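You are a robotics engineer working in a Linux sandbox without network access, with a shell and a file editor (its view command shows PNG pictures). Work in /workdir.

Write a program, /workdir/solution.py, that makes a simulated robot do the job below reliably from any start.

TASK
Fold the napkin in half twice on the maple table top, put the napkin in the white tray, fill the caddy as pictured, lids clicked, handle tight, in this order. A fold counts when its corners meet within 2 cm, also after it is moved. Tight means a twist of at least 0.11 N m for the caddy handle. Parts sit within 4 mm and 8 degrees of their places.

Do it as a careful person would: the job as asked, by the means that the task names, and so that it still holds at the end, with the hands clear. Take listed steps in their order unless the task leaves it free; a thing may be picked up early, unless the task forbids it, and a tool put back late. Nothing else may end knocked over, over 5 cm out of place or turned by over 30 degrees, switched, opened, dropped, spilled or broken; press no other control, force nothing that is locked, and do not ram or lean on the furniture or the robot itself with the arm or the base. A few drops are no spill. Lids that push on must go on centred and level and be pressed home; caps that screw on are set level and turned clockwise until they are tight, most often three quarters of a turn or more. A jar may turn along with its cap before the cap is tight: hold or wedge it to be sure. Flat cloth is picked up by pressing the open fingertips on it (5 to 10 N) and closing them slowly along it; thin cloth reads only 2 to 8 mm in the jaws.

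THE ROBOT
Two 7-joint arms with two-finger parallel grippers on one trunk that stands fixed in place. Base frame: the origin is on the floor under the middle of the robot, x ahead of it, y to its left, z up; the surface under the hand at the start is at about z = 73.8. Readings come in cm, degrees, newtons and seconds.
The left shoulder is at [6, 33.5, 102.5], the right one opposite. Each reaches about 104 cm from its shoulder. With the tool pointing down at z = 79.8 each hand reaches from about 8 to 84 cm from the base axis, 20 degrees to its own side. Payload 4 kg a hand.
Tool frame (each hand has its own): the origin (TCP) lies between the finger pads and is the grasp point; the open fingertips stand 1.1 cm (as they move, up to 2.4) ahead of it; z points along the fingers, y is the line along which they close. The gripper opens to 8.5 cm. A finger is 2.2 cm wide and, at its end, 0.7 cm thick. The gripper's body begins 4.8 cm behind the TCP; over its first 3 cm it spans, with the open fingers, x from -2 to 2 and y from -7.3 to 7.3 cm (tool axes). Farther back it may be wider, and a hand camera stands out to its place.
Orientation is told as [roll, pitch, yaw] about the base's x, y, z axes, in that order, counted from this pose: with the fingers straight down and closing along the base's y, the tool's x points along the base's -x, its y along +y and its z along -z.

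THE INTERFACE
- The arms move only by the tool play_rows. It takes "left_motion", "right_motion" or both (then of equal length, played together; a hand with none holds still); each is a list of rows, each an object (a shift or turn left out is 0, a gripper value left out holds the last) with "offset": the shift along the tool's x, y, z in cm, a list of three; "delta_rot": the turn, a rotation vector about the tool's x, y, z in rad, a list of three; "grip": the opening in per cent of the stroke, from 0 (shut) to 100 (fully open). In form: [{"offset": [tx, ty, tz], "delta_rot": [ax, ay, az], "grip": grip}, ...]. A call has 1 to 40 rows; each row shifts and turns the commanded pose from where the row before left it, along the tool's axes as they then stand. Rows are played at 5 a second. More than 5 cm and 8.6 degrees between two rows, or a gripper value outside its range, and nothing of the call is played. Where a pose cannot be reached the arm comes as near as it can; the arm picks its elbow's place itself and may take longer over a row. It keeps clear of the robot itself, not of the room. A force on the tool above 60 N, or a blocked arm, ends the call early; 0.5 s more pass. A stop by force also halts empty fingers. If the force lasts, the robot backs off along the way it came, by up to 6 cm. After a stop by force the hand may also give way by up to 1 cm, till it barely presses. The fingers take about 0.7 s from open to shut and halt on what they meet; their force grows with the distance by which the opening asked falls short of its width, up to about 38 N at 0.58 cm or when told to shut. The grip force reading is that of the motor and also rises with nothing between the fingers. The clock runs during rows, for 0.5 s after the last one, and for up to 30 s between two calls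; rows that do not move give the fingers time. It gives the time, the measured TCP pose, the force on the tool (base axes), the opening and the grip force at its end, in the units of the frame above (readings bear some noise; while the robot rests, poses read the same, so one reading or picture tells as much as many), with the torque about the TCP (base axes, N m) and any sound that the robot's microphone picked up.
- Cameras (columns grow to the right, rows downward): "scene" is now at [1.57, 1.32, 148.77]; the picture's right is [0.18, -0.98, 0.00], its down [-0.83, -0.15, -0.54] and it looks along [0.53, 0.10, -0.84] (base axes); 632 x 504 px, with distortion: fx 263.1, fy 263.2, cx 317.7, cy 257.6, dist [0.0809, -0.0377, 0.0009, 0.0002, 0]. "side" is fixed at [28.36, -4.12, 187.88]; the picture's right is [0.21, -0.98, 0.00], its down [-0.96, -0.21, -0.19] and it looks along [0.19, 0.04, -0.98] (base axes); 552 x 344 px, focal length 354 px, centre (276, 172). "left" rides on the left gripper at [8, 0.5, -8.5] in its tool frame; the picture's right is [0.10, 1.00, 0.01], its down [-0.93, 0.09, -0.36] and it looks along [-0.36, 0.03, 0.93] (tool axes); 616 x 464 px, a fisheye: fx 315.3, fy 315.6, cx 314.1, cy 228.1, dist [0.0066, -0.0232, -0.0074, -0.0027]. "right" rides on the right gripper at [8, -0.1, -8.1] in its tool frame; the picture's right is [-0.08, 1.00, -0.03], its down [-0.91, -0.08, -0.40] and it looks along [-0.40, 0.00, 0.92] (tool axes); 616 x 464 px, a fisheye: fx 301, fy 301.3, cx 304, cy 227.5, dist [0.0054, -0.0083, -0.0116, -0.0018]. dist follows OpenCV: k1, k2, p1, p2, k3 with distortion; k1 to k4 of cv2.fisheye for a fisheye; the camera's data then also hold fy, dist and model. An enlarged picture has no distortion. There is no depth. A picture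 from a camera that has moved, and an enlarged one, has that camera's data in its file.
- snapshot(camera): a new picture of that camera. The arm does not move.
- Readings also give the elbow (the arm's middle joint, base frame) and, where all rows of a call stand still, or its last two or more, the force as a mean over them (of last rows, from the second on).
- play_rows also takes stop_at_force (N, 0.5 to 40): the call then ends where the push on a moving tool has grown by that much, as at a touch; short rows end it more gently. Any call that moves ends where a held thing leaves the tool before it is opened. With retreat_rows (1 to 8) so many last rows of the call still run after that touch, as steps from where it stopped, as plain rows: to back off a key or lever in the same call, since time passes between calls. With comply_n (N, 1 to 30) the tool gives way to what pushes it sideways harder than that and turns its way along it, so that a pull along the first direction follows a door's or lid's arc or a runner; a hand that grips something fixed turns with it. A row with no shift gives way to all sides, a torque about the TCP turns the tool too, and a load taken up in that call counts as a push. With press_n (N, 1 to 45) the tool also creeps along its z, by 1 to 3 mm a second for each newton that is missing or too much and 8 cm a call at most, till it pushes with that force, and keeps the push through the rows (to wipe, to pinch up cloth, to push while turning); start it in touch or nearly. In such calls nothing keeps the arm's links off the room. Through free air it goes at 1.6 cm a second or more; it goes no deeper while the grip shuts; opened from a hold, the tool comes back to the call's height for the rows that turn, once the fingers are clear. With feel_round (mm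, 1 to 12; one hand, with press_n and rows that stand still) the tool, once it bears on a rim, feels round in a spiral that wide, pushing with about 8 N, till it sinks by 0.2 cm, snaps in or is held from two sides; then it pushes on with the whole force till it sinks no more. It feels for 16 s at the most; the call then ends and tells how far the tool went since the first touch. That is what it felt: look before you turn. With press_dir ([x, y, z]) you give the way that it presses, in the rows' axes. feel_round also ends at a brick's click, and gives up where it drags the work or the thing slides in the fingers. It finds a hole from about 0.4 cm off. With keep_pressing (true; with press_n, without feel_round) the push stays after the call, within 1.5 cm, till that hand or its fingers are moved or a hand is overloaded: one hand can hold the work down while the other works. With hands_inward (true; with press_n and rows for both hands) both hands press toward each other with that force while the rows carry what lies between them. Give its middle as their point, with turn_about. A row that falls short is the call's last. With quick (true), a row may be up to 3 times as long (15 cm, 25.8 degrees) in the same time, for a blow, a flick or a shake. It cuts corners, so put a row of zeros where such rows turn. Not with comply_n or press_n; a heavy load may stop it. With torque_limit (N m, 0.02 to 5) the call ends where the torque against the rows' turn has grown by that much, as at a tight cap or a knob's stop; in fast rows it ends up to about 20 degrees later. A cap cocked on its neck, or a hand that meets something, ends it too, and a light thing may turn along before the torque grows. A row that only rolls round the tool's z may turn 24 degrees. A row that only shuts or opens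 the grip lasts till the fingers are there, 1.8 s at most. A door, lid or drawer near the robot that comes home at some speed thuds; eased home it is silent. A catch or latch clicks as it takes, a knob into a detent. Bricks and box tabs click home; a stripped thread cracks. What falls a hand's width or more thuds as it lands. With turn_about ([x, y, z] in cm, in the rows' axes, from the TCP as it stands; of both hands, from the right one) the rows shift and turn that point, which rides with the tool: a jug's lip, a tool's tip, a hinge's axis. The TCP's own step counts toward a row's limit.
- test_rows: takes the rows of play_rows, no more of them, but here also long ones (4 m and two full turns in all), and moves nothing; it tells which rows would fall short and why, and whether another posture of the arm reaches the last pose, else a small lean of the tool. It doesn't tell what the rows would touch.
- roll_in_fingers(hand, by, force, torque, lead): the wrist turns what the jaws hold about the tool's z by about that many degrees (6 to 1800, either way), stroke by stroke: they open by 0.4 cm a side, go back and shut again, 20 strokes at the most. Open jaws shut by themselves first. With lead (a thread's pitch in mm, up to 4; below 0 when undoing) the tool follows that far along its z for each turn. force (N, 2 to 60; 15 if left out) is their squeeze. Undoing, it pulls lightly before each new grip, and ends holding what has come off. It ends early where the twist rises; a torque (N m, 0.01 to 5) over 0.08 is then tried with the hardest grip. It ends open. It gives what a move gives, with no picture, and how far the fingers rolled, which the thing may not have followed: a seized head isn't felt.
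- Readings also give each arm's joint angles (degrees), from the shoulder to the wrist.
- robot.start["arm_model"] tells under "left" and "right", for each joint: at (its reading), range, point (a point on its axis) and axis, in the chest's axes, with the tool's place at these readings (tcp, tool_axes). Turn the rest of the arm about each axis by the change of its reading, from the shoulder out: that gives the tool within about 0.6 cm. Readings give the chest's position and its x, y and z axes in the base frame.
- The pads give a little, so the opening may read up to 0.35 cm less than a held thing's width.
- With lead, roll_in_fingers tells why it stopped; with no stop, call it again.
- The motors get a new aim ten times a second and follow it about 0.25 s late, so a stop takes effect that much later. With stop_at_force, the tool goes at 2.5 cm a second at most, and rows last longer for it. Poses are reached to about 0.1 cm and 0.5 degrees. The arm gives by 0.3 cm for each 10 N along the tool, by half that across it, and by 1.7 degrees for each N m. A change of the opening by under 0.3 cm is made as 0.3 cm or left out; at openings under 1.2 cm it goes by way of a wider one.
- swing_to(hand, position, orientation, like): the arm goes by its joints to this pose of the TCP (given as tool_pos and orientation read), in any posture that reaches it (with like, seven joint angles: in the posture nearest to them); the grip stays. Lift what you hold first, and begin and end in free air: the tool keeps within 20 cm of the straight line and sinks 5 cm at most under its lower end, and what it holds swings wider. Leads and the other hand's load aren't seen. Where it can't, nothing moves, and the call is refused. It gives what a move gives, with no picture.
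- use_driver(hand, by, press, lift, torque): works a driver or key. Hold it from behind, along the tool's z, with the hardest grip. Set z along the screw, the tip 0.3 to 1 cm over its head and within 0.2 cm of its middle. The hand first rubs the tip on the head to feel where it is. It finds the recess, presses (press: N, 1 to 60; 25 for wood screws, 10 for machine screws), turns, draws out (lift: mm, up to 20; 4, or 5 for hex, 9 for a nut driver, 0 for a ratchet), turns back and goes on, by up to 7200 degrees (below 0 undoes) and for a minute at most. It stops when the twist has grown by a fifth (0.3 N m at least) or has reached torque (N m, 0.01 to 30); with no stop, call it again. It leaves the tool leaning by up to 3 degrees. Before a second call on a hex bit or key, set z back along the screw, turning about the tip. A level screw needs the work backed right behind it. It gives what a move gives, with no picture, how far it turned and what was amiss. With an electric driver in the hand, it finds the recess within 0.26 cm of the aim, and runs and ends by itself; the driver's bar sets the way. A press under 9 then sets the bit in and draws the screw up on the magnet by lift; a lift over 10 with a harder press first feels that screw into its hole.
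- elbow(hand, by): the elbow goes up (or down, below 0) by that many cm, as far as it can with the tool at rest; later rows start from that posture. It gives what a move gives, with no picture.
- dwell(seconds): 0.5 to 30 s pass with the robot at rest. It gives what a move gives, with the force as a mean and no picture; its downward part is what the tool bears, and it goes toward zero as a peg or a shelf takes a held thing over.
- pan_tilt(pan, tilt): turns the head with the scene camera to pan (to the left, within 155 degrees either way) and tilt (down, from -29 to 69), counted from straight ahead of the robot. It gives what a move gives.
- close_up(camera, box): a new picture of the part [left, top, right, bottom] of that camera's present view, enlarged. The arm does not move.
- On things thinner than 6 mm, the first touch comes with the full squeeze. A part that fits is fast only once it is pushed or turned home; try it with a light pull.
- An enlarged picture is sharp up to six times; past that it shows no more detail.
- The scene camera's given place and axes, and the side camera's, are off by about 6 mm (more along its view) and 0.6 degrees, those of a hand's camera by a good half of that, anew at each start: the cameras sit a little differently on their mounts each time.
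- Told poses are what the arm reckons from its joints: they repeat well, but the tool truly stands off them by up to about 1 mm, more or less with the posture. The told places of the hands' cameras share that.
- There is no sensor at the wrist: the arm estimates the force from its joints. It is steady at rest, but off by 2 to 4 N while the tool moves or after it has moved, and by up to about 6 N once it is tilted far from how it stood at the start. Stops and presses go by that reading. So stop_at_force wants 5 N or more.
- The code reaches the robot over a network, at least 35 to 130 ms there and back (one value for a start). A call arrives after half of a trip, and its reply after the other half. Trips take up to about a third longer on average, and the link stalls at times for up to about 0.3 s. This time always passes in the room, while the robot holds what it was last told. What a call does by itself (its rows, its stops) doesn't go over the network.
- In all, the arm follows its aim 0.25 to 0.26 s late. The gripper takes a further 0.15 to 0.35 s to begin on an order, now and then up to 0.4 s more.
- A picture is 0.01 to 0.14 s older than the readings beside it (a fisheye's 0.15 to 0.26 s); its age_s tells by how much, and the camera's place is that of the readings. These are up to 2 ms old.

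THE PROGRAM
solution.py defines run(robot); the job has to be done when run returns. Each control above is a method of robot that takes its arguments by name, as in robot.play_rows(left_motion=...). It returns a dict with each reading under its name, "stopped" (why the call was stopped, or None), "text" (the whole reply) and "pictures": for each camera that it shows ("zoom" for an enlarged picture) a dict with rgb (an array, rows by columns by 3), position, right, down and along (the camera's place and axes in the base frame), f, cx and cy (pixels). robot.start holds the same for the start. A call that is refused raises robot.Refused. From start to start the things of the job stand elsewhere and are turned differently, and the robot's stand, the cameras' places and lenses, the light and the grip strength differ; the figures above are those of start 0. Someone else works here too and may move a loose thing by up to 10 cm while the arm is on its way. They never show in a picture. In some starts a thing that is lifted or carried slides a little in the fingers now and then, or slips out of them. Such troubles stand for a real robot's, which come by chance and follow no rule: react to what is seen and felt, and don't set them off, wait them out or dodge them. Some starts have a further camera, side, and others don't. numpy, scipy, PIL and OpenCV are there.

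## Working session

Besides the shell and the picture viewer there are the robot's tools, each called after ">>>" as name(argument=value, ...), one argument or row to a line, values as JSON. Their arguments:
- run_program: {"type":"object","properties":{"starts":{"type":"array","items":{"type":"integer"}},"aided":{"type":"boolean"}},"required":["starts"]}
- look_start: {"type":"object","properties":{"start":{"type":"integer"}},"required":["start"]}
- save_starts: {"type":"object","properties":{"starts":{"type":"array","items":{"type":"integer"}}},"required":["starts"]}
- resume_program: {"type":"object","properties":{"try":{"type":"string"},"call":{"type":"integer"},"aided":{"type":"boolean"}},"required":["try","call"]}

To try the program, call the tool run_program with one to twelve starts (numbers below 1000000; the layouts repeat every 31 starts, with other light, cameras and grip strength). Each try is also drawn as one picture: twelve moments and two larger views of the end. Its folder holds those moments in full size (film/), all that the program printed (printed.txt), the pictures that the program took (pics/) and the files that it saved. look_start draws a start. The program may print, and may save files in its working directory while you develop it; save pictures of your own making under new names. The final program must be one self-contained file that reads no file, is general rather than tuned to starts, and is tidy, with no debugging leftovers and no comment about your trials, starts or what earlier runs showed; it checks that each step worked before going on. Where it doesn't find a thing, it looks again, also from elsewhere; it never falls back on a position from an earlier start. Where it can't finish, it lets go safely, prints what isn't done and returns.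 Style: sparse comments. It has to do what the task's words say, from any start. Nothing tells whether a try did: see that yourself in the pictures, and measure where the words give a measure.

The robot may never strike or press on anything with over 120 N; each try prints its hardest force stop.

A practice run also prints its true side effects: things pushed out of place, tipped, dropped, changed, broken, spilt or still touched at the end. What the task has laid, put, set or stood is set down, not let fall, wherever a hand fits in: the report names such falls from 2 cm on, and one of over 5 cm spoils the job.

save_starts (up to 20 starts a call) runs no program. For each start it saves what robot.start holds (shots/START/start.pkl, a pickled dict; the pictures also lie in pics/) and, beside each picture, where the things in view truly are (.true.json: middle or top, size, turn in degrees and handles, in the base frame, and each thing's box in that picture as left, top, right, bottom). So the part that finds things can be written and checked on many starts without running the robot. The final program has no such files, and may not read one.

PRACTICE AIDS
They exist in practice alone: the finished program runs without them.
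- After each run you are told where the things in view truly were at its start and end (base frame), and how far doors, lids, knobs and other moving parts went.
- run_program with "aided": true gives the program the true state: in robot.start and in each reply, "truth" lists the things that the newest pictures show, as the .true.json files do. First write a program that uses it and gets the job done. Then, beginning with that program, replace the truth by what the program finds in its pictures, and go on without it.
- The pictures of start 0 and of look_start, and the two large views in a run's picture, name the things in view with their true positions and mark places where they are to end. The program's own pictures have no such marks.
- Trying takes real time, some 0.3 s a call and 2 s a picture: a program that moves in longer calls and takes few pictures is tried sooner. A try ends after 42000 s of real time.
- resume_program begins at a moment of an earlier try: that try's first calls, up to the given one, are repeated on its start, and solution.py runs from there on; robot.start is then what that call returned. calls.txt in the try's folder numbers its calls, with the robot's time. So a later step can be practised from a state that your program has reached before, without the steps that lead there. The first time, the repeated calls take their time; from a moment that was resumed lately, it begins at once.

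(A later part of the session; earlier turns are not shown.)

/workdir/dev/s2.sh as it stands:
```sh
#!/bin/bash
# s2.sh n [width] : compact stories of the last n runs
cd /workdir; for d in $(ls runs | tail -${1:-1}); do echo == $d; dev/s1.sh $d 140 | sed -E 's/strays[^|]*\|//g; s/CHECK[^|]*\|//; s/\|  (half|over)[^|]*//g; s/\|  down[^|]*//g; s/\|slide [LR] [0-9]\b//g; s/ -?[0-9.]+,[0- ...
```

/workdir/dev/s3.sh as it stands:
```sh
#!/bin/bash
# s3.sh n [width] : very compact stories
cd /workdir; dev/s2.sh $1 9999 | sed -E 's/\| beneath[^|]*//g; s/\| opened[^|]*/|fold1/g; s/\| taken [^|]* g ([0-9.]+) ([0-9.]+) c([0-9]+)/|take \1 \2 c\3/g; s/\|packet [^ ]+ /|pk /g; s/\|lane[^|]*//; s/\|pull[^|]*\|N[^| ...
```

```bash
cd /workdir && dev/s3.sh 8
```

```text
== 116_start0
N0 0.29|Tu L 62 51|To L 34 166|L0.2 1:.31 2:.3|R0.2|str 40.9/1.1 3:.3|L0.2|str 30.2/1.7 4:.82 5:.82 6:.89|L0.2|str 30.6/0.7 7:.8|len 24.5 26.61 8:.85|L0.43|str 30.8/0.6 9:.87|len 26.42 26.43|Tu L 62 27 10:.79|fold1 11:.8,1.5,1.5|pk 31.94 16.39 527.76 0.56 12:.7,1.5,1.5|pk 32.14 16.4 528.46 0.6 |take 0.2 6.03 c186|fold2 14:.26 spr 1.5|pk 16.53 16.89 275.04 0.62|To L 34 135 15:.26 spr 1.5|pk 17.04 16.65 272.59 0.78|To L 34 135 16:.26 spr 1.7|pk 17.17 16.55 272.83 0.81|To L 34 135|take 0.2 6.03 c232|PRINT 236 the fingers did not catch all of the overhanging corners; looking again 17:.27 spr 3.4|pk 18.46 16.86 284.22 0.64|R0.2 18:.31 19:.27|L0.23|str 34.5/2.2 20:.36|R0.41|str 31.1/2.0 21:.42 22:.42|L0.23|str 22.4/2.5 23:.6 24:.6 25:.61|NAPKIN FAILED the napkin does not lie folded in the tray|
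== 116_start1
N0 0.24|Tu L 52 73|To L 40 146|R0.71 1:.31 2:.28 3:.24|L0.2|str 41.0/1.1 4:.21|L0.68|str 31.0/3.4 5:.3|L1.04|str 40.8/2.9 6:.19 7:.27|R0.2 8:.5 9:.47 10:.53|R0.2 11:.41 12:.36|L0.65|str 38.0/3.8 13:.34|R0.2|str 26.5/2.8 14:.61 15:.65|L0.83|str 26.7/1.9 16:.67 17:.71|R0.2 18:.27 19:.26|L0.53|str 32.7/4.0 20:.35|L0.2|str 28.0/3.2 21:.66 22:.66 23:.72|NAPKIN FAILED the napkin does not lie folded in the tray|
== 116_start12
N0 0.23|Tu L 53 93|To L 47 183|L0.68 1:.19|R0.77|str 25.5/3.4 2:.44 3:.5|L0.65 4:.39 5:.37|R0.68|str 41.1/1.3 6:.42|L0.65|str 30.6/3.1 7:.78 8:.78 9:.8|L0.2|str 30.4/1.0 10:.82|len 24.73 26.74 11:.84|L0.15|str 31.5/1.0 12:.82|len 24.45 26.74 13:.85|L0.15|str 31.4/0.7 14:.83|len 24.74 26.59 15:.85|L0.2 16:.45 17:.42 18:.48|NAPKIN FAILED the napkin does not lie folded in the tray|
== 116_start19
N0 0.22|Tu L 53 45|To L 49 126|parts 8 311|R0.6 1:.25 2:.28|L0.16 3:.34 4:.32 5:.27 6:.33|L0.2 7:.36|R0.6|str 28.8/3.2 8:.77 9:.75 10:.86|L0.72 11:.47 12:.44 13:.51|L1.08 14:.38|R0.28|str 26.1/3.2 15:.48 16:.54|L0.24|str 31.0/1.6 17:.76 18:.79|L0.16|carried L,1.3,1,R,1.6,1|str 32.0/-0.1 19:.38 20:.36 21:.38|R0.24 22:.38 23:.31|L0.52|str 37.6/1.0 24:.31|R0.56|str 24.6/3.5 25:.73 26:.72 27:.76|NAPKIN FAILED the napkin does not lie folded in the tray|
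== 116_start22
N0 0.19|Tu R 31 66|To L 53 270|L0.39 1:.17|R0.23|carried L,0.0,0,R,1.6,1|str 21.1/1.5 2:.19|L0.31|str 28.5/5.9 3:.19 4:.26|L0.36 5:.27 spr 14.5|R0.21|carried L,0.1,0,R,1.7,1|str 27.0/2.2|carried L,0.2,0,R,1.6,2 6:.37|R0.0 7:.37|R0.21|carried L,0.1,0,R,2.5,1|str 23.2/2.9 8:.29|R0.23|carried L,0.1,0,R,1.6,1|str 25.5/1.5 9:.4 10:.43|L0.21 11:.3|R0.21|carried L,0.2,0,R,2.1,2|str 26.5/1.8 12:.74|carried L,0.1,0,R,1.6,2 13:.74|carried L,2.0,0,R,3.3,4 14:.83|L0.21 15:.46 16:.41 17:.47|NAPKIN FAILED the napkin does not lie folded in the tray|
== 116_start26
N0 0.23|Tu L 52 53|To L 46 150|R0.49 1:.3|L0.2|str 33.8/1.8 2:.4|R0.2|str 27.7/4.8 3:.56 4:.58|L0.2|str 31.4/4.1 5:.8|len 25.61 26.55 6:.9|L0.43|str 30.9/0.8 7:.84|len 26.28 26.15|Tu L 52 17 8:.78|fold1 9:.3,0.3,0.3|pk 32.02 16.41 529.58 0.91 10:.3,0.3,0.3|pk 31.93 16.42 527.76 0.91|take 0.0 6.05 c184|PRINT 188 the fingers did not catch all of the overhanging corners; looking again 11:.3,0.3,0.3|pk 32.47 16.4 526.25 0.9 |Tu L 52 17 12:.3,0.4,0.4|pk 32.67 16.26 529.54 0.91|take 0.2 6.05 c206|fold2 14:.27 spr 1.2|pk 16.39 16.52 269.98 0.84|To L 46 114 15:.27 spr 1.6|pk 16.75 16.7 275.06 0.81|To L 46 114|take 0.29 5.96 c243|tow 104 0 16:.26 spr 1.2|pk 15.21 15.51 229.9 0.85|NAPKIN DONE 545.5|hole 0.18232702|tw 0.28|slid lid,yellow None|PRINT 492 the yellow lid slid in the fingers; trying again|slid lid,yellow None|PRINT 517 the yellow lid slid in the fingers; trying again|slid lid,yellow None|PRINT 542 the yellow lid slid in the fingers; trying again|slid lid,yellow None|PRINT 567 the yellow lid slid in the fingers; trying again|slid lid,yellow None|PRINT 592 the yellow lid slid in the fingers; trying again|slid lid,yellow None|END caddy 0.1 1 H 0.00/7.0 S 0.12/3.8 0.21/3.8 0.11/3.8 0.08/3.8 L 48.85/30.6 0.21/6.8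 0.11/6.8 0.08/6.8|<run_path>.Trouble: the yellow lid slid in the fingers|
== 116_start29
N0 0.21|Tu L 72 85|To L 62 230|L0.44 1:.28 2:.26|R0.24|str 35.2/3.1 3:.33|R0.48|str 29.3/4.2 4:.49 5:.53|L0.68 6:.36 7:.29 8:.23|R0.28|str 40.6/4.2 9:.19|R0.2|str 31.2/1.8 10:.81 11:.82 12:.88|L0.56|str 31.6/0.7 13:.86|len 26.98 26.52|Tu L 72 37 14:.79|fold1|N15 1.4,1.3,1.3|pk 32.49 16.42 529.81 0.88|N16 1.3,1.3,1.3|pk 32.45 16.4 532.24 0.86|N17 1.3,1.3,1.3|pk 32.62 16.37 536.15 0.86|take 0.2 6.0 c243|fold2 19:.26 spr 1.4|pk 16.84 16.42 270.45 0.88|NAPKIN FAILED the napkin does not lie folded in the tray|
== 116_start7
N0 0.23|Tu L 71 60|To L 31 188|L0.74 1:.35 2:.36 3:.26|R0.55|str 41.1/1.6 4:.27|L0.59|str 30.2/2.4 5:.83 6:.83 7:.84|L0.47|str 31.3/1.3 8:.84|len 26.35 26.27|Tu L 71 24 9:.78|fold1 10:.5,0.7,0.7|pk 32.6 16.51 540.63 0.89|take 0.2 3.98 c171|fold2 12:.27 spr 1.4|pk 16.65 16.5 277.49 0.86|To L 31 140 13:.27 spr 1.5|pk 16.94 16.8 277.65 0.85|To L 31 140|take 0.27 6.04 c208|tow 126 0 14:.27 spr 1.4|pk 16.55 17.31 274.54 0.79|NAPKIN DONE 476.4|hole 0.9491489|hole 0.40582442|PRINT 250 the wooden handle slipped while it was tipped; trying again|hole 0.3761364|slid handle,wooden array 0.22,-0.11,0.52|PRINT 294 the wooden handle slid in the fingers; trying again|PRINT 318 the fingers met something on their way to the wooden handle; trying again|tw 0.19|slid shaker,yellow array 0.22,-0.01,0.84|PRINT 446 the yellow shaker slid in the fingers; trying again|slid lid,pink array-0.13, 0.03,0.72|END caddy 0.1 0 H 0.00/7.0 S 0.13/3.8 0.06/3.8 0.06/3.8 0.09/3.8 L 0.13/6.8 0.06/6.8 0.06/6.8 0.09/6.8|
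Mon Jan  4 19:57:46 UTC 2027
```

```bash
cd /workdir && wc -l src/*.py && cat src/a_geom.py src/b_robot.py
```

```text
   184 src/a_geom.py
   198 src/b_robot.py
   163 src/c_sight.py
   256 src/d_find.py
   370 src/e_site.py
   282 src/f_parts.py
   201 src/g_caddy.py
   135 src/h_cloth.py
   913 src/i_napkin.py
    29 src/j_main.py
  2731 total
"""Fold the napkin twice, lay it in the tray, then assemble the sprinkle caddy."""
import collections
import contextlib
import copy
import functools
import itertools
import re

import cv2
import numpy as np
from scipy import ndimage, optimize
from scipy.spatial.transform import Rotation

UP = np.array([0., 0., 1.])
TOOL_DOWN = np.diag([-1., 1., -1.])


class Trouble(Exception):
    """A step did not work out."""


def norm(v):
    return float(np.linalg.norm(v))


def unit(v):
    return np.asarray(v, float) / max(norm(v), 1e-9)


def wrap(angle, period=360.):
    return (angle + period / 2) % period - period / 2


def heading(v):
    return float(np.degrees(np.arctan2(v[1], v[0])))


def way(angle):
    return np.array([np.cos(np.radians(angle)), np.sin(np.radians(angle))])


def spun(offset, yaw):
    return offset[0] * way(yaw) + offset[1] * way(yaw + 90)


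def perp(v):
    return np.array([-v[1], v[0]])


def at(xy, z):
    return np.array([xy[0], xy[1], z], float)


def turn(axis, angle):
    return Rotation.from_rotvec(unit(axis) * np.radians(angle)).as_matrix()


def rotvec(R):
    return Rotation.from_matrix(R).as_rotvec()


def angle_between(Ra, Rb):
    return float(np.degrees(norm(rotvec(Ra.T @ Rb))))


def leaning(lean):
    return Rotation.from_rotvec(np.radians(lean) @ [[0, -1, 0], [1, 0, 0]])


def tool(yaw, lean=(0., 0.)):
    """Tool axes: turned by yaw, then the fingers swung from straight down toward lean (degrees)."""
    return (leaning(lean) * Rotation.from_rotvec(np.multiply.outer(np.radians(yaw), UP))).as_matrix() @ TOOL_DOWN


def yaw_and_lean(R):
    aside = np.linalg.norm(R[..., :2, 2], axis=-1, keepdims=True) + 1e-12
    lean = R[..., :2, 2] / aside * np.degrees(np.arctan2(aside, -R[..., 2:, 2]))
    x, y, _ = leaning(-lean).apply(-R[..., 0]).T
    return np.degrees(np.arctan2(y, x)), lean


def tip_reach(gap):
    """How far the fingertips stand ahead of the TCP at this opening."""
    return float(np.interp(gap, [0, 2.1, 3.2, 4.2, 5.3, 6.4, 8.5], [2.35, 2.34, 2.28, 2.18, 1.98, 1.71, 1.05]))


class View:
    """A picture with its camera model."""

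    def __init__(self, picture):
        self.rgb = np.ascontiguousarray(picture['rgb'])
        self.eye = np.array(picture['position'], float)
        u, _, vt = np.linalg.svd(np.array([picture['right'], picture['down'], picture['along']], float))
        self.axes = u @ vt
        self.focal = np.array([picture['f'], picture.get('fy', picture['f'])], float)
        self.centre = np.array([picture['cx'], picture['cy']], float) - 0.5
        self.model = picture.get('model')
        self.dist = picture.get('dist')
        self.size = np.array(self.rgb.shape[1::-1])
        self.white = self.wood = 0j

    def remounted(self, error, frame):
        """The same picture from a camera shifted (cm) and turned (degrees) along the rows of frame."""
        view = copy.copy(self)
        view.eye = self.eye + error[:3] @ frame
        view.axes = self.axes @ Rotation.from_rotvec(np.radians(error[3:]) @ frame).as_matrix().T
        return view

    def _bend(self, theta):
        return theta * (1 + sum(k * theta ** (2 * i + 2) for i, k in enumerate(self.dist)))

    def project(self, points):
        c = (np.asarray(points, float) - self.eye) @ self.axes.T
        if self.model == 'fisheye':
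            r = np.maximum(np.hypot(c[..., 0], c[..., 1]), 1e-9)
            theta = np.arctan2(r, c[..., 2])
            xy = c[..., :2] * (np.where(theta < 1.05, self._bend(theta), 9.) / r)[..., None]
        else:
            xy = c[..., :2] / np.maximum(c[..., 2:], 1e-3)
            if self.dist is not None:
                k1, k2, p1, p2, k3 = self.dist
                x, y = xy[..., 0], xy[..., 1]
                r2 = np.minimum(x * x + y * y, 2.4)
                gain = 1 + k1 * r2 + k2 * r2 ** 2 + k3 * r2 ** 3
                xy = np.stack([x * gain + 2 * p1 * x * y + p2 * (r2 + 2 * x * x),
                               y * gain + p1 * (r2 + 2 * y * y) + 2 * p2 * x * y], -1)
        return xy * self.focal + self.centre

    def rays(self, pixels):
        xy = (np.asarray(pixels, float) - self.centre) / self.focal
        if self.model == 'fisheye':
            r = np.maximum(np.linalg.norm(xy, axis=-1, keepdims=True), 1e-9)
            table = np.linspace(0, 1.15, 300)
            xy = xy / r * np.tan(np.interp(r, self._bend(table), table))
        elif self.dist is not None:
            xy = cv2.undistortPoints(xy.reshape(-1, 1, 2), np.eye(3), np.array(self.dist, float)).reshape(xy.shape)
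        d = np.concatenate([xy, np.ones_like(xy[..., :1])], -1) @ self.axes
        return d / np.linalg.norm(d, axis=-1, keepdims=True)

    def on_plane(self, pixels, z):
        d = self.rays(pixels)
        return self.eye[:2] + d[..., :2] * (z - self.eye[2]) / np.minimum(d[..., 2:], -1e-3)

    def sees(self, points, margin=0):
        px = self.project(points)
        return np.all((px >= margin) & (px <= self.size - 1 - margin), axis=-1)

    def sample(self, points):
        """The picture's values at an array of points; zero outside the picture."""
        px = np.clip(self.project(points), -9, 9999).astype(np.float32)
        flat = px.ndim == 2
        px = px[None] if flat else px
        values = cv2.remap(self.rgb, px[..., 0], px[..., 1], cv2.INTER_LINEAR)
        return values[0] if flat else values


class Plan:
    """A square raster of the table seen from above: columns run along x, rows along y."""

    def __init__(self, middle, half, cell):
        self.cell = cell
        self.n = int(round(2 * half / cell)) + 1
        self.origin = np.asarray(middle, float)[:2] - half
        steps = np.arange(self.n) * cell
        self.xy = np.stack(np.meshgrid(steps, steps), -1) + self.origin

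    def points(self, z):
        return np.dstack([self.xy, np.broadcast_to(z, self.xy.shape[:2])])

    def to_xy(self, cells):
        return np.asarray(cells, float) * self.cell + self.origin

    def to_cells(self, xy):
        return (np.asarray(xy, float)[..., :2] - self.origin) / self.cell

    def read(self, raster, xy, outside=0.):
        cells = self.to_cells(xy)
        flat = cells.reshape(-1, 2)
        values = ndimage.map_coordinates(np.asarray(raster, np.float32), flat.T[::-1], order=1, cval=outside)
        return values.reshape(cells.shape[:-1])

    def disc(self, radius):
        k = 2 * max(1, int(round(radius / self.cell))) + 1
        return cv2.getStructuringElement(cv2.MORPH_ELLIPSE, (k, k))


STROKE = 8.5
UPPER_ARM, FOREARM, WRIST = 42.1, 31.5, 30.95
CROUCH, STRETCH = 26., 72.


class Arm:
    """Readings and kinematics of one arm."""

    def __init__(self, bot, name, model):
        self.bot, self.name = bot, name
        self.side = 1 if name == 'left' else -1
        pivots = np.array(model['point']) + bot.state['chest position']
        self.shoulder = at(pivots[0], pivots[1][2])

    def reading(self, key):
        return np.array(self.bot.state[f'{self.name}_{key}'], float)

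    pos = property(lambda self: self.reading('tool_pos'))
    joints = property(lambda self: self.reading('joint angles'))
    force = property(lambda self: self.reading('force'))
    gap = property(lambda self: float(self.reading('finger_gap')))
    tip = property(lambda self: self.pos + self.axes[:, 2] * tip_reach(self.gap))
    other = property(lambda self: self.bot.right if self.side > 0 else self.bot.left)

    @property
    def axes(self):
        return Rotation.from_euler('xyz', self.reading('orientation'), degrees=True).as_matrix() @ TOOL_DOWN

    def stretch(self, pos, R):
        return norm(pos - WRIST * R[:, 2] - self.shoulder)

    def bearing(self, pos, R=TOOL_DOWN):
        return heading(at(pos, 0) - WRIST * R[:, 2] - self.shoulder)

    def roll_of(self, pos, R):
        """The wrist's roll at a pose, roughly; its stops lie near +-175 degrees."""
        return wrap(yaw_and_lean(R)[0] - self.bearing(pos, R) - self.side * 174)

    def strain(self, pos, axes, yaws):
        """How awkward each of many poses is for the arm."""
        wrists = pos - WRIST * axes[..., 2] - self.shoulder
        stretch = np.linalg.norm(wrists, axis=-1)
        bearing = np.arctan2(wrists[..., 1], wrists[..., 0])
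        roll = np.abs(wrap(yaws - np.degrees(bearing) - self.side * 174))
        crook = np.arccos(np.clip((stretch ** 2 + FOREARM ** 2 - UPPER_ARM ** 2) / (2 * stretch * FOREARM), -1, 1))
        slope = np.arcsin(wrists[..., 2] / stretch) - crook
        forearm = np.stack([np.cos(slope) * np.cos(bearing), np.cos(slope) * np.sin(bearing), np.sin(slope)], -1)
        bend = np.degrees(np.arccos(np.clip((forearm * axes[..., 2]).sum(-1), -1, 1)))
        return (5 * np.maximum(0, stretch - 70) + 60 * np.maximum(0, stretch - STRETCH)
                + 6 * np.maximum(0, 32 - stretch) + 60 * np.maximum(0, CROUCH - stretch)
                + 2 * np.maximum(0, roll - 130) + 0.03 * roll + 6 * np.maximum(0, bend - 108))

    def within_reach(self, pos, R):
        """The nearest pose on the same level that the arm reaches."""
        wrist = pos - WRIST * R[:, 2] - self.shoulder
        limits = np.sqrt(np.maximum(0, np.square([CROUCH, STRETCH]) - wrist[2] ** 2))
        return pos + at(unit(wrist[:2]) * np.clip(norm(wrist[:2]), *limits) - wrist[:2], 0)

    def detour(self, pos, R, start, speed):
        """A path that bends round the shoulder where the wrist would come too near to it."""
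        poses = [start]
        for point, axes in self.path(pos, R, start, speed):
            poses += self.path(self.within_reach(point, axes), axes, poses[-1], 4.9)
        return poses[1:]

    def path(self, pos, R=None, start=None, speed=4.5, rows=None):
        """Poses on a straight line, the wrist rolling the way round that its stops allow."""
        p0, R0 = start or (self.pos, self.axes)
        pos, R = np.asarray(pos, float), R0 if R is None else R
        (yaw0, lean0), (yaw1, lean1) = yaw_and_lean(R0), yaw_and_lean(R)
        roll0 = self.roll_of(p0, R0)
        if angle_between(R0, self.axes) < 20:
            roll0 += 360 * round((-self.side * self.joints[6] - roll0) / 360)
        swung = wrap(self.bearing(pos, R) - self.bearing(p0, R0))
        sweep = wrap(yaw1 - yaw0)
        roll1 = roll0 + sweep - swung
        if abs(roll1) > 180 and abs(sweep) > 2:
            sweep -= 360 * np.sign(roll1)
        swing = norm(lean1 - lean0)
        least = int(np.ceil(max(1, norm(pos - p0) / speed, np.hypot(abs(sweep) + 0.4 * swing, swing) / 8)))
        n = max(least, rows or 0)
        return [(p0 + (pos - p0) * s, tool(yaw0 + sweep * s, lean0 + (lean1 - lean0) * s))
                for s in np.arange(1, n + 1) / n]

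    def rows(self, poses, gaps=None):
        p0, R0 = self.pos, self.axes
        rows = []
        for i, (p, R) in enumerate(poses):
            rows.append({'offset': (R0.T @ (p - p0)).tolist(), 'delta_rot': rotvec(R0.T @ R).tolist()})
            if gaps is not None:
                rows[-1]['grip'] = float(np.clip(100 * np.broadcast_to(gaps, len(poses))[i] / STROKE, 0, 100))
            p0, R0 = p, R
        return rows

    def play(self, rows, **options):
        return self.bot.play({self: rows}, **options)

    def move(self, pos, R=None, gap=None, speed=4.5, settle=0, **options):
        poses = self.path(pos, R, speed=speed)
        return self.play(self.rows(poses + poses[-1:] * settle, gap), **options)

    def shift(self, by, **options):
        return self.move(self.pos + by, **options)

    def grip(self, gap):
        return self.play([{'grip': float(np.clip(100 * gap / STROKE, 0, 100))}])

    def raise_elbow(self):
        if abs(self.joints[2]) > 12:
            with contextlib.suppress(Trouble):
                self.bot.call('elbow', hand=self.name, by=25)

    def swing(self, pos, R):
        """Go to a pose by the joints, into the posture with the elbow up."""
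        angles = Rotation.from_matrix(R @ TOOL_DOWN).as_euler('xyz', degrees=True)
        posture = [-self.side * self.bearing(pos, R), 30, 0, 70, 0, 80, -self.side * self.roll_of(pos, R)]
        self.bot.call('swing_to', hand=self.name, position=pos.tolist(), orientation=angles.tolist(), like=posture)


class Bot:
    """The robot's controls with its latest readings."""

    def __init__(self, robot):
        self.robot = robot
        self.state = dict(robot.start)
        self.left, self.right = self.arms = [Arm(self, n, robot.start['arm_model'][n]) for n in ('left', 'right')]
        self.views = {name: View(p) for name, p in robot.start['pictures'].items()}
        self.mounts = {a.name: (a.axes.T @ (self.views[a.name].eye - a.pos), self.views[a.name].axes @ a.axes)
                       for a in self.arms}
        self.errors = {camera: np.zeros(6) for camera in self.views}
        self.whites = {camera: 0j for camera in self.views}
        self.wood = 0j
        self.clicks = 0

    def call(self, control, **arguments):
        try:
            reply = getattr(self.robot, control)(**arguments)
        except self.robot.Refused as refusal:
            raise Trouble(f'the robot refused a move: {refusal}') from refusal
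        self.state.update(reply)
        self.clicks += bool(re.search(r'heard.*(snap|click)', reply.get('text') or ''))
        return reply

    def play(self, motions, **options):
        """Play rows of one or both arms; gives why they were stopped, or None."""
        count = max(len(rows) for rows in motions.values())
        for first in range(0, count, 40):
            parts = {f'{arm.name}_motion': (rows + [{}] * (count - len(rows)))[first:first + 40]
                     for arm, rows in motions.items()}
            stopped = self.call('play_rows', **parts, **options)['stopped']
            if stopped:
                return stopped
        return None

    def move_both(self, goals, speed=4.5, gap=None, **options):
        n = max(len(arm.path(*goal, speed=speed)) for arm, goal in goals.items())
        return self.play({arm: arm.rows(arm.path(*goal, rows=n), gap) for arm, goal in goals.items()}, **options)

    def wait(self, seconds):
        self.call('dwell', seconds=seconds)

    def look(self, camera):
        self.views[camera] = View(self.call('snapshot', camera=camera)['pictures'][camera])
        return self.corrected(camera, self.views[camera])

    def corrected(self, camera, view):
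        view = view.remounted(self.errors[camera], self.lens(camera).axes)
        view.white, view.wood = self.whites[camera], self.wood
        return view

    def lens(self, camera):
        """The camera's present geometry as told, without taking a picture."""
        view = copy.copy(self.views[camera])
        if camera in self.mounts:
            arm = getattr(self, camera)
            view.eye, view.axes = arm.pos + arm.axes @ self.mounts[camera][0], self.mounts[camera][1] @ arm.axes.T
        return view

    def enlarge(self, camera, middle, share):
        size = self.views[camera].size
        half = size * share / 2
        middle = np.clip(middle, half, size - half)
        box = [int(round(v)) for v in (*(middle - half), *(middle + half))]
        return self.corrected(camera, View(self.call('close_up', camera=camera, box=box)['pictures']['zoom']))

    def zoom(self, camera, point, radius):
        lens = self.lens(camera)
        offset = np.asarray(point) - lens.eye
        depth = norm(offset) if camera in self.mounts else (offset @ lens.axes[2]) ** 2 / norm(offset)
        share = np.clip(2 * lens.focal[0] * np.arctan(radius / depth) / lens.size[1], 1 / 6, 0.9)
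        return self.enlarge(camera, lens.project(point), share)

    def panorama(self):
        whole, share = self.look('scene'), 0.27
        middles = np.array(list(itertools.product((-1.5, -0.5, 0.5, 1.5), (0.5, -0.5)))) * 0.88 * share * whole.size
        return stitch(whole, [self.enlarge('scene', whole.centre + middle, share) for middle in middles])
```

```bash
cd /workdir && cat src/f_parts.py src/j_main.py
```

```text
ALL_ROUND = range(0, 360, 10)
TILTS = range(-40, 41, 5)

Grasp = collections.namedtuple('Grasp', 'width gap tips back')
GRASPS = {'shaker': Grasp(3.6, 5.2, 3., 1.3), 'lying shaker': Grasp(3.6, 5.2, 0.5, 1.3),
          'handle': Grasp(2.75, 4.6, 6.3, 1.6), 'lying handle': Grasp(1.4, 3.2, 0.3, 1.05),
          'lid': Grasp(3.9, 5.2, 0.2, 0.6), 'lying lid': Grasp(3.9, 5.4, 0.7, 1.2),
          'upturned lid': Grasp(3.9, 5.2, 0.2, 0.6)}


def title(name):
    return f'{name[1]} {name[0].split()[-1]}'


class Picker:
    """Picks up, rights and sets down the small parts."""

    def __init__(self, site):
        self.site, self.bot, self.arm = site, site.bot, site.arm
        self.name = self.offset = self.grip_axes = self.grip_yaw = None

    def grips(self, name, part, tilts=TILTS, skip=(), facing=0.):
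        """For each tilt, the best way to hold a part from above."""
        grasp, lying = GRASPS[name[0]], bool(KINDS[name[0]].length)
        if lying:
            yaws, leans = tilted(part.yaw + facing + np.repeat([0, -20, 20], 3), tilts)
            leans += (way(yaws + 90) * np.resize([0, -14, 14], len(yaws))).T
        else:
            yaws, leans = tilted(ALL_ROUND, tilts)
        rise = np.abs(tool(yaws, leans)[:, 2]) @ [1.1, grasp.gap / 2, grasp.back]
        points = at(part.xy, self.site.level(part.foot + grasp.tips)) + np.outer(rise, UP)
        stances = self.site.stances(self.arm, points, tip_reach(grasp.width) - grasp.back, yaws, leans, grasp.gap,
                                    (name, *skip))
        askew = np.abs(wrap(yaws - part.yaw, 180)) * lying
        stances = [stance._replace(cost=stance.cost + more) for stance, more in zip(stances, askew)]
        each = len(stances) // len(tilts)
        return [min(stances[i:i + each], key=lambda stance: stance.cost) for i in range(0, len(stances), each)]

    def chooser(self, name, goal, skip=()):
        """Chooses the grip that suits both the part's place and its goal."""
        lying = bool(KINDS[name[0]].length)

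        def choose(part):
            pairs = [pair for facing in (0, 180)[:1 + lying]
                     for pair in zip(self.grips(name, part, facing=facing), self.grips(name, goal, TILTS, skip, facing))]
            return min(pairs, key=lambda pair: pair[0].cost + (0.3 if lying else 1) * pair[1].cost)[0]
        return choose

    def hover(self, stance, gap=None, height=7.):
        """Go above a pose, higher where something is in the way, and take a picture."""
        site, arm, R = self.site, self.arm, stance.axes
        carried = ([self.name], self.load()) if self.name else ()
        for more in np.arange(0, 8, 1.5):
            pos = arm.within_reach(stance.pos + (height + more) * UP, R)
            if site.clearance(pos[None], R[None], gap or arm.gap, *carried) > 0.8:
                break
        site.travel(arm, pos, R, gap, *carried)
        return self.bot.look(arm.name)

    def approach(self, name, choose):
        """Hover over a part and find it in the hand's picture; search for it and right it where need be."""
        site = self.site
        for _ in range(7):
            state = site.state_of(name) or self.search(name)
            if state != name:
                self.tip_over(state)
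                continue
            view = self.hover(choose(site.parts[name]), GRASPS[name[0]].gap)
            known = site.parts.pop(name)
            seen = site.sight(view, name, known.xy, 2.5, known.foot)
            if not seen:
                site.refuted += [known.xy] * bool(KINDS[name[0]].length and known.score < 1)
            elif name[0] == 'lid' and is_hollow(view, seen.xy, site.level(LID_HEIGHT)):
                site.parts['upturned lid', name[1]] = seen
            else:
                return seen._replace(yaw=known.yaw + wrap(seen.yaw - known.yaw, 180) * bool(KINDS[name[0]].length))
        raise Trouble(f'the {title(name)} is not where it was seen')

    def take(self, name, choose):
        """Grip a part in the way that choose gives for it."""
        self.site.parts[name] = self.approach(name, choose)
        self.grasp(name, choose)

    def grasp(self, name, choose):
        site, arm, grasp, seen = self.site, self.arm, GRASPS[name[0]], self.site.parts[name]
        _, pos, R = choose(seen)
        if angle_between(R, arm.axes) > 12:
            self.hover(Stance(0, pos, R))
        arm.move(pos + 4.5 * UP, R)
        if arm.move(pos, R, speed=0.5, settle=1, stop_at_force=8) and arm.pos[2] > pos[2] + 0.3:
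            arm.shift(6 * UP)
            raise Trouble(f'the fingers met something on their way to the {title(name)}')
        arm.grip(0)
        if abs(arm.gap - grasp.width + 0.1) > 0.4:
            self.let_go(max(grasp.gap, arm.gap + 0.6))
            raise Trouble(f'the fingers missed the {title(name)}')
        if name[0] in FINDERS:
            seen = site.sight(self.bot.look(arm.name), name, seen.xy, 1., seen.foot) or seen
        self.offset = arm.axes.T @ (at(seen.xy, site.level(seen.foot + KINDS[name[0]].mark)) - arm.pos) * [1, 0, 1]
        self.name, self.grip_axes = name, arm.axes
        self.grip_yaw = seen.yaw + wrap(heading(arm.axes[:, 1]) + 90 - seen.yaw, 180)
        del site.parts[name]

    def load(self):
        """The held part as balls in the tool frame."""
        kind = KINDS[self.name[0]]
        if kind.length:
            spots = [at(post, 0) for post in part_posts(self.name, Sighting(np.zeros(2), self.grip_yaw))]
        else:
            spots = [-UP * (kind.height - 1.2), -UP * 0.2]
        return [(*(self.offset + self.grip_axes.T @ spot), kind.radius + 0.2) for spot in spots]

    def placings(self, mark, spins=ALL_ROUND, skip=(), tip=np.eye(3)):
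        """Ways to bring the held part's mark to a point, turned about the upright by each spin."""
        yaws, leans = yaw_and_lean(np.array([turn(UP, spin) @ tip @ self.grip_axes for spin in spins]))
        return self.site.stances(self.arm, mark - tool(yaws, leans) @ self.offset, 0, yaws, leans,
                                 GRASPS[self.name[0]].width + 1, (self.name, *skip))

    def is_holding(self):
        return bool(self.name) and abs(self.arm.gap - GRASPS[self.name[0]].width + 0.1) < 0.6

    def check_hold(self):
        if not self.is_holding():
            raise Trouble(f'the {title(self.name)} slipped out of the fingers')

    def has_slid(self, view):
        self.check_hold()
        mark = self.arm.pos + self.arm.axes @ self.offset
        seen = self.site.sight(view, self.name, mark[:2], 1.5, mark[2] - self.site.level(KINDS[self.name[0]].mark))
        log('slid', self.name, seen and (self.arm.axes[:2, :2].T @ (seen.xy - mark[:2]), round(seen.score, 2))) if not seen or norm(seen.xy - mark[:2]) > 0.1 else 0  # DEV
        return not seen or norm(seen.xy - mark[:2]) > 0.18

    def lower(self, stance, above=1.5, force=6):
        """Come down on a pose until the part bears; gives how high above the pose that was."""
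        is_borne = self.arm.move(stance.pos + above * UP, stance.axes, speed=0.5, settle=1, stop_at_force=10)
        self.check_hold()
        if not is_borne:
            self.arm.move(stance.pos - 0.5 * UP, stance.axes, speed=0.3, stop_at_force=force)
        return self.arm.pos[2] - stance.pos[2]

    def let_go(self, gap=None, rise=6.):
        arm = self.arm
        arm.grip(gap or GRASPS[self.name[0]].width + 1.1)
        arm.move(arm.within_reach(arm.pos + rise * UP, arm.axes), speed=2.5)
        self.name = None

    def set_down(self, xy, yaws):
        name, site, spins = self.name, self.site, np.subtract(yaws, self.grip_yaw)
        stances = self.placings(at(xy, site.level(KINDS[name[0]].mark)), spins)
        best = np.argmin([stance.cost + 0.02 * abs(wrap(spin)) for stance, spin in zip(stances, spins)])
        _, pos, R = stances[best]
        site.travel(self.arm, self.arm.within_reach(pos + 7 * UP, R), R, None, [name], self.load())
        if self.lower(stances[best]) > 1.1:
            raise Trouble(f'something is in the way where the {title(name)} was to go')
        site.parts[name] = Sighting(np.array(xy), yaws[best])
        self.let_go()

    def move(self, name, xy, yaws):
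        self.take(name, self.chooser(name, Sighting(xy, yaws[0])))
        self.set_down(xy, yaws)

    def free_spot(self, name, wanted):
        """The place with the most room among those that wanted rates well, and the ways a part may face there."""
        site, lying = self.site, bool(KINDS[name[0]].length)
        spots = np.array([site.table.spot(depth, side) for depth in range(4, 42) for side in range(4, 60)])
        far = np.linalg.norm(spots - self.arm.shoulder[:2], axis=1)
        handy = 3 * site.bareness(spots, 3.) - 0.1 * np.maximum(0, 33 - far) - 0.6 * np.maximum(0, far - 68)
        options = []
        for yaw in site.table.yaw + np.arange(0, 180 if lying else 1, 30):
            ends = [(spots + (x, y), radius) for x, y, radius, _ in part_posts(name, Sighting(np.zeros(2), yaw))]
            room = np.min([np.minimum(site.room_at(xy, [name]) - radius, site.table.local(xy).min(1) - 3.5)
                           for xy, radius in ends], axis=0)
            worth = np.minimum(room, 3.5) + 8 * np.minimum(room, 1) + np.min([wanted(xy) for xy, _ in ends], 0) + handy
            options.append((worth.max(), spots[worth.argmax()], yaw + np.arange(0, 360, 180 if lying else 10)))
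        return max(options, key=lambda option: option[0])[1:]

    def side_grip(self, name, part):
        """The slanting grip with which a lying part can be tipped onto its foot."""
        point = at(part.xy, self.site.level(max(1.7, KINDS[name[0]].mark)))
        return self.site.stances(self.arm, point, 1.4, *tilted([part.yaw + 180], [-50]), GRASPS[name[0]].gap, [name])[0]

    def stage(self, name):
        """A clear place and direction for a part in which the side grip is easy."""
        site, options = self.site, []
        for depth, side in itertools.product(range(8, 34, 4), range(10, 60, 4)):
            xy = site.table.spot(depth, side)
            room, far = site.room_at(xy, [name]), max(0, norm(xy - self.arm.shoulder[:2]) - 58)
            for turned in range(-75, 76, 25) if room > 4.5 else ():
                part = Sighting(xy, self.arm.bearing(xy) + turned)
                cramp = 20 * max(0, 6 - room) - 2 * min(room, 11) - min(depth, 12)
                options.append((self.side_grip(name, part).cost + cramp + far, part))
        if not options:
            raise Trouble(f'there is no room to right the {title(name)}')
        return min(options, key=lambda option: option[0])[1]

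    def foot_is_ahead(self, name, part):
        """Look at the end that should be the foot; the handle's has the screw hole."""
        site = self.site
        point = at(part.xy + (7 if name == LYING_HANDLE else -6) * way(part.yaw), site.level(8.5))
        view = self.hover(site.stance(self.arm, point, 0, *tilted([part.yaw + 180], range(-20, 21, 5)), 6.), 6., 0)
        seen = site.sight(view, name, part.xy, 2.5)
        if not seen:
            raise Trouble(f'the {title(name)} is not where it was laid')
        if name == LYING_HANDLE:
            return has_hole(view, at(seen.xy + HANDLE_LENGTH / 2 * way(part.yaw), site.level(HANDLE_RADIUS)))
        return abs(wrap(seen.yaw - part.yaw)) < 90

    def lay_ready(self, name):
        site, stage = self.site, self.stage(name)
        for _ in range(3):
            self.move(name, stage.xy, [stage.yaw] if KINDS[name[0]].length else ALL_ROUND)
            site.parts[name] = stage
            if name[0].endswith('lid') or self.foot_is_ahead(name, stage):
                return
            site.parts[name] = stage._replace(yaw=stage.yaw + 180)
        raise Trouble(f'the foot of the {title(name)} is not to be seen')

    def tip_over(self, name, is_ready=False):
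        """Give a part a quarter turn toward the way it should stand."""
        site, arm, kind = self.site, self.arm, KINDS[name[0]]
        if not kind.tipped:
            raise Trouble(f'the {title(name)} does not lie as it seemed to')
        if not is_ready:
            self.lay_ready(name)
        (self.grasp if is_ready else self.take)(name, functools.partial(self.side_grip, name))
        xy = (arm.pos + arm.axes @ self.offset)[:2]
        upward = turn(at(way(self.grip_yaw + 90), 0), 90)
        spins = ALL_ROUND if kind.length else [0]
        stances = self.placings(at(xy, site.level(kind.length / 2 or kind.radius)), spins, tip=upward)
        stance = stances[np.argmin([stance.cost + 0.05 * abs(wrap(spin)) for stance, spin in zip(stances, spins)])]
        if arm.shift(4.5 * UP, speed=2) or arm.move(stance.pos + 2 * UP, stance.axes):
            raise Trouble(f'the {title(name)} slipped while it was tipped')
        self.lower(stance, force=5)
        arm.grip(max(4., GRASPS[name[0]].gap))
        self.name, tipped = None, (kind.tipped, name[1])
        arm.move(arm.within_reach(arm.pos - 5 * arm.axes[:, 2] + 2 * UP, arm.axes), speed=1.5)
        site.parts[tipped] = Sighting(xy, self.grip_yaw)
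        if tipped == HANDLE:
            site.stood_at = xy
        if KINDS[kind.tipped].tipped:
            self.tip_over(tipped, True)

    def search(self, name):
        """Look for a part with the head's camera, then with the hand's from several places."""
        site = self.site
        site.survey()
        site.add_fallen(site.scene, name, site.table.spot(28, 31), 33)
        for depth, side in ((26, 14), (10, 18), (30, 38), (12, 44)):
            if site.state_of(name):
                break
            point = at(site.table.spot(depth, side), site.level(24))
            view = self.hover(site.stance(self.arm, point, 0, *tilted(ALL_ROUND, TILTS), STROKE), STROKE, 0)
            site.add_sightings(view, point[:2], 22)
            site.add_fallen(view, name, point[:2], 22)
        if not site.state_of(name):
            site.refuted = []
            raise Trouble(f'the {title(name)} is not to be found')
        return site.state_of(name)

    def recover(self):
        """After a mishap: take stock again and set down what is still held."""
        arm, here = self.arm, self.arm.pos
        self.bot.wait(1.)
        if self.name:
            arm.move(arm.within_reach(here + 12 * UP, arm.axes), speed=2.5)
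        self.site.survey()
        if self.name and arm.gap > 0.8:
            self.set_down(*self.free_spot(self.name, lambda spots: -0.1 * np.abs(np.linalg.norm(spots - here[:2], axis=1) - 8)))
        self.name = None

    def persist(self, step, *arguments, tries=6):
        for attempt in range(tries):
            try:
                if attempt:
                    self.recover()
                return step(*arguments)
            except Trouble as trouble:
                if attempt == tries - 1:
                    raise
                print(f'{trouble}; trying again')


def give_up(site):
    """Bring down whatever the hands still hold, and let go of it."""
    for arm in site.bot.arms:
        with contextlib.suppress(Trouble):
            if arm.gap > 0.08 and arm.reading('gripper_force') > 10:
                arm.move(at(arm.pos, min(arm.pos[2], site.level(2.5))), speed=0.5, stop_at_force=6)
                arm.grip(arm.gap + 1.5)
                arm.move(arm.within_reach(arm.pos + 8 * UP, arm.axes), speed=2)


def run(robot):
    site = Site(Bot(robot))
    to_do = ['fold the napkin twice and put it in the tray', 'fill the caddy']
    try:
        site.explore()
        site.feel_table()
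        site.calibrate()
        picker = Picker(site)
        Folder(picker).fold_away()
        del to_do[0]
        Assembly(picker).build()
        print('The napkin lies folded in the tray and the caddy is filled.')
    except Exception as trouble:
        print(f'Stopped: {trouble}. Not done: {"; ".join(to_do)}.')
        give_up(site)
    with contextlib.suppress(Trouble):
        site.park()
```

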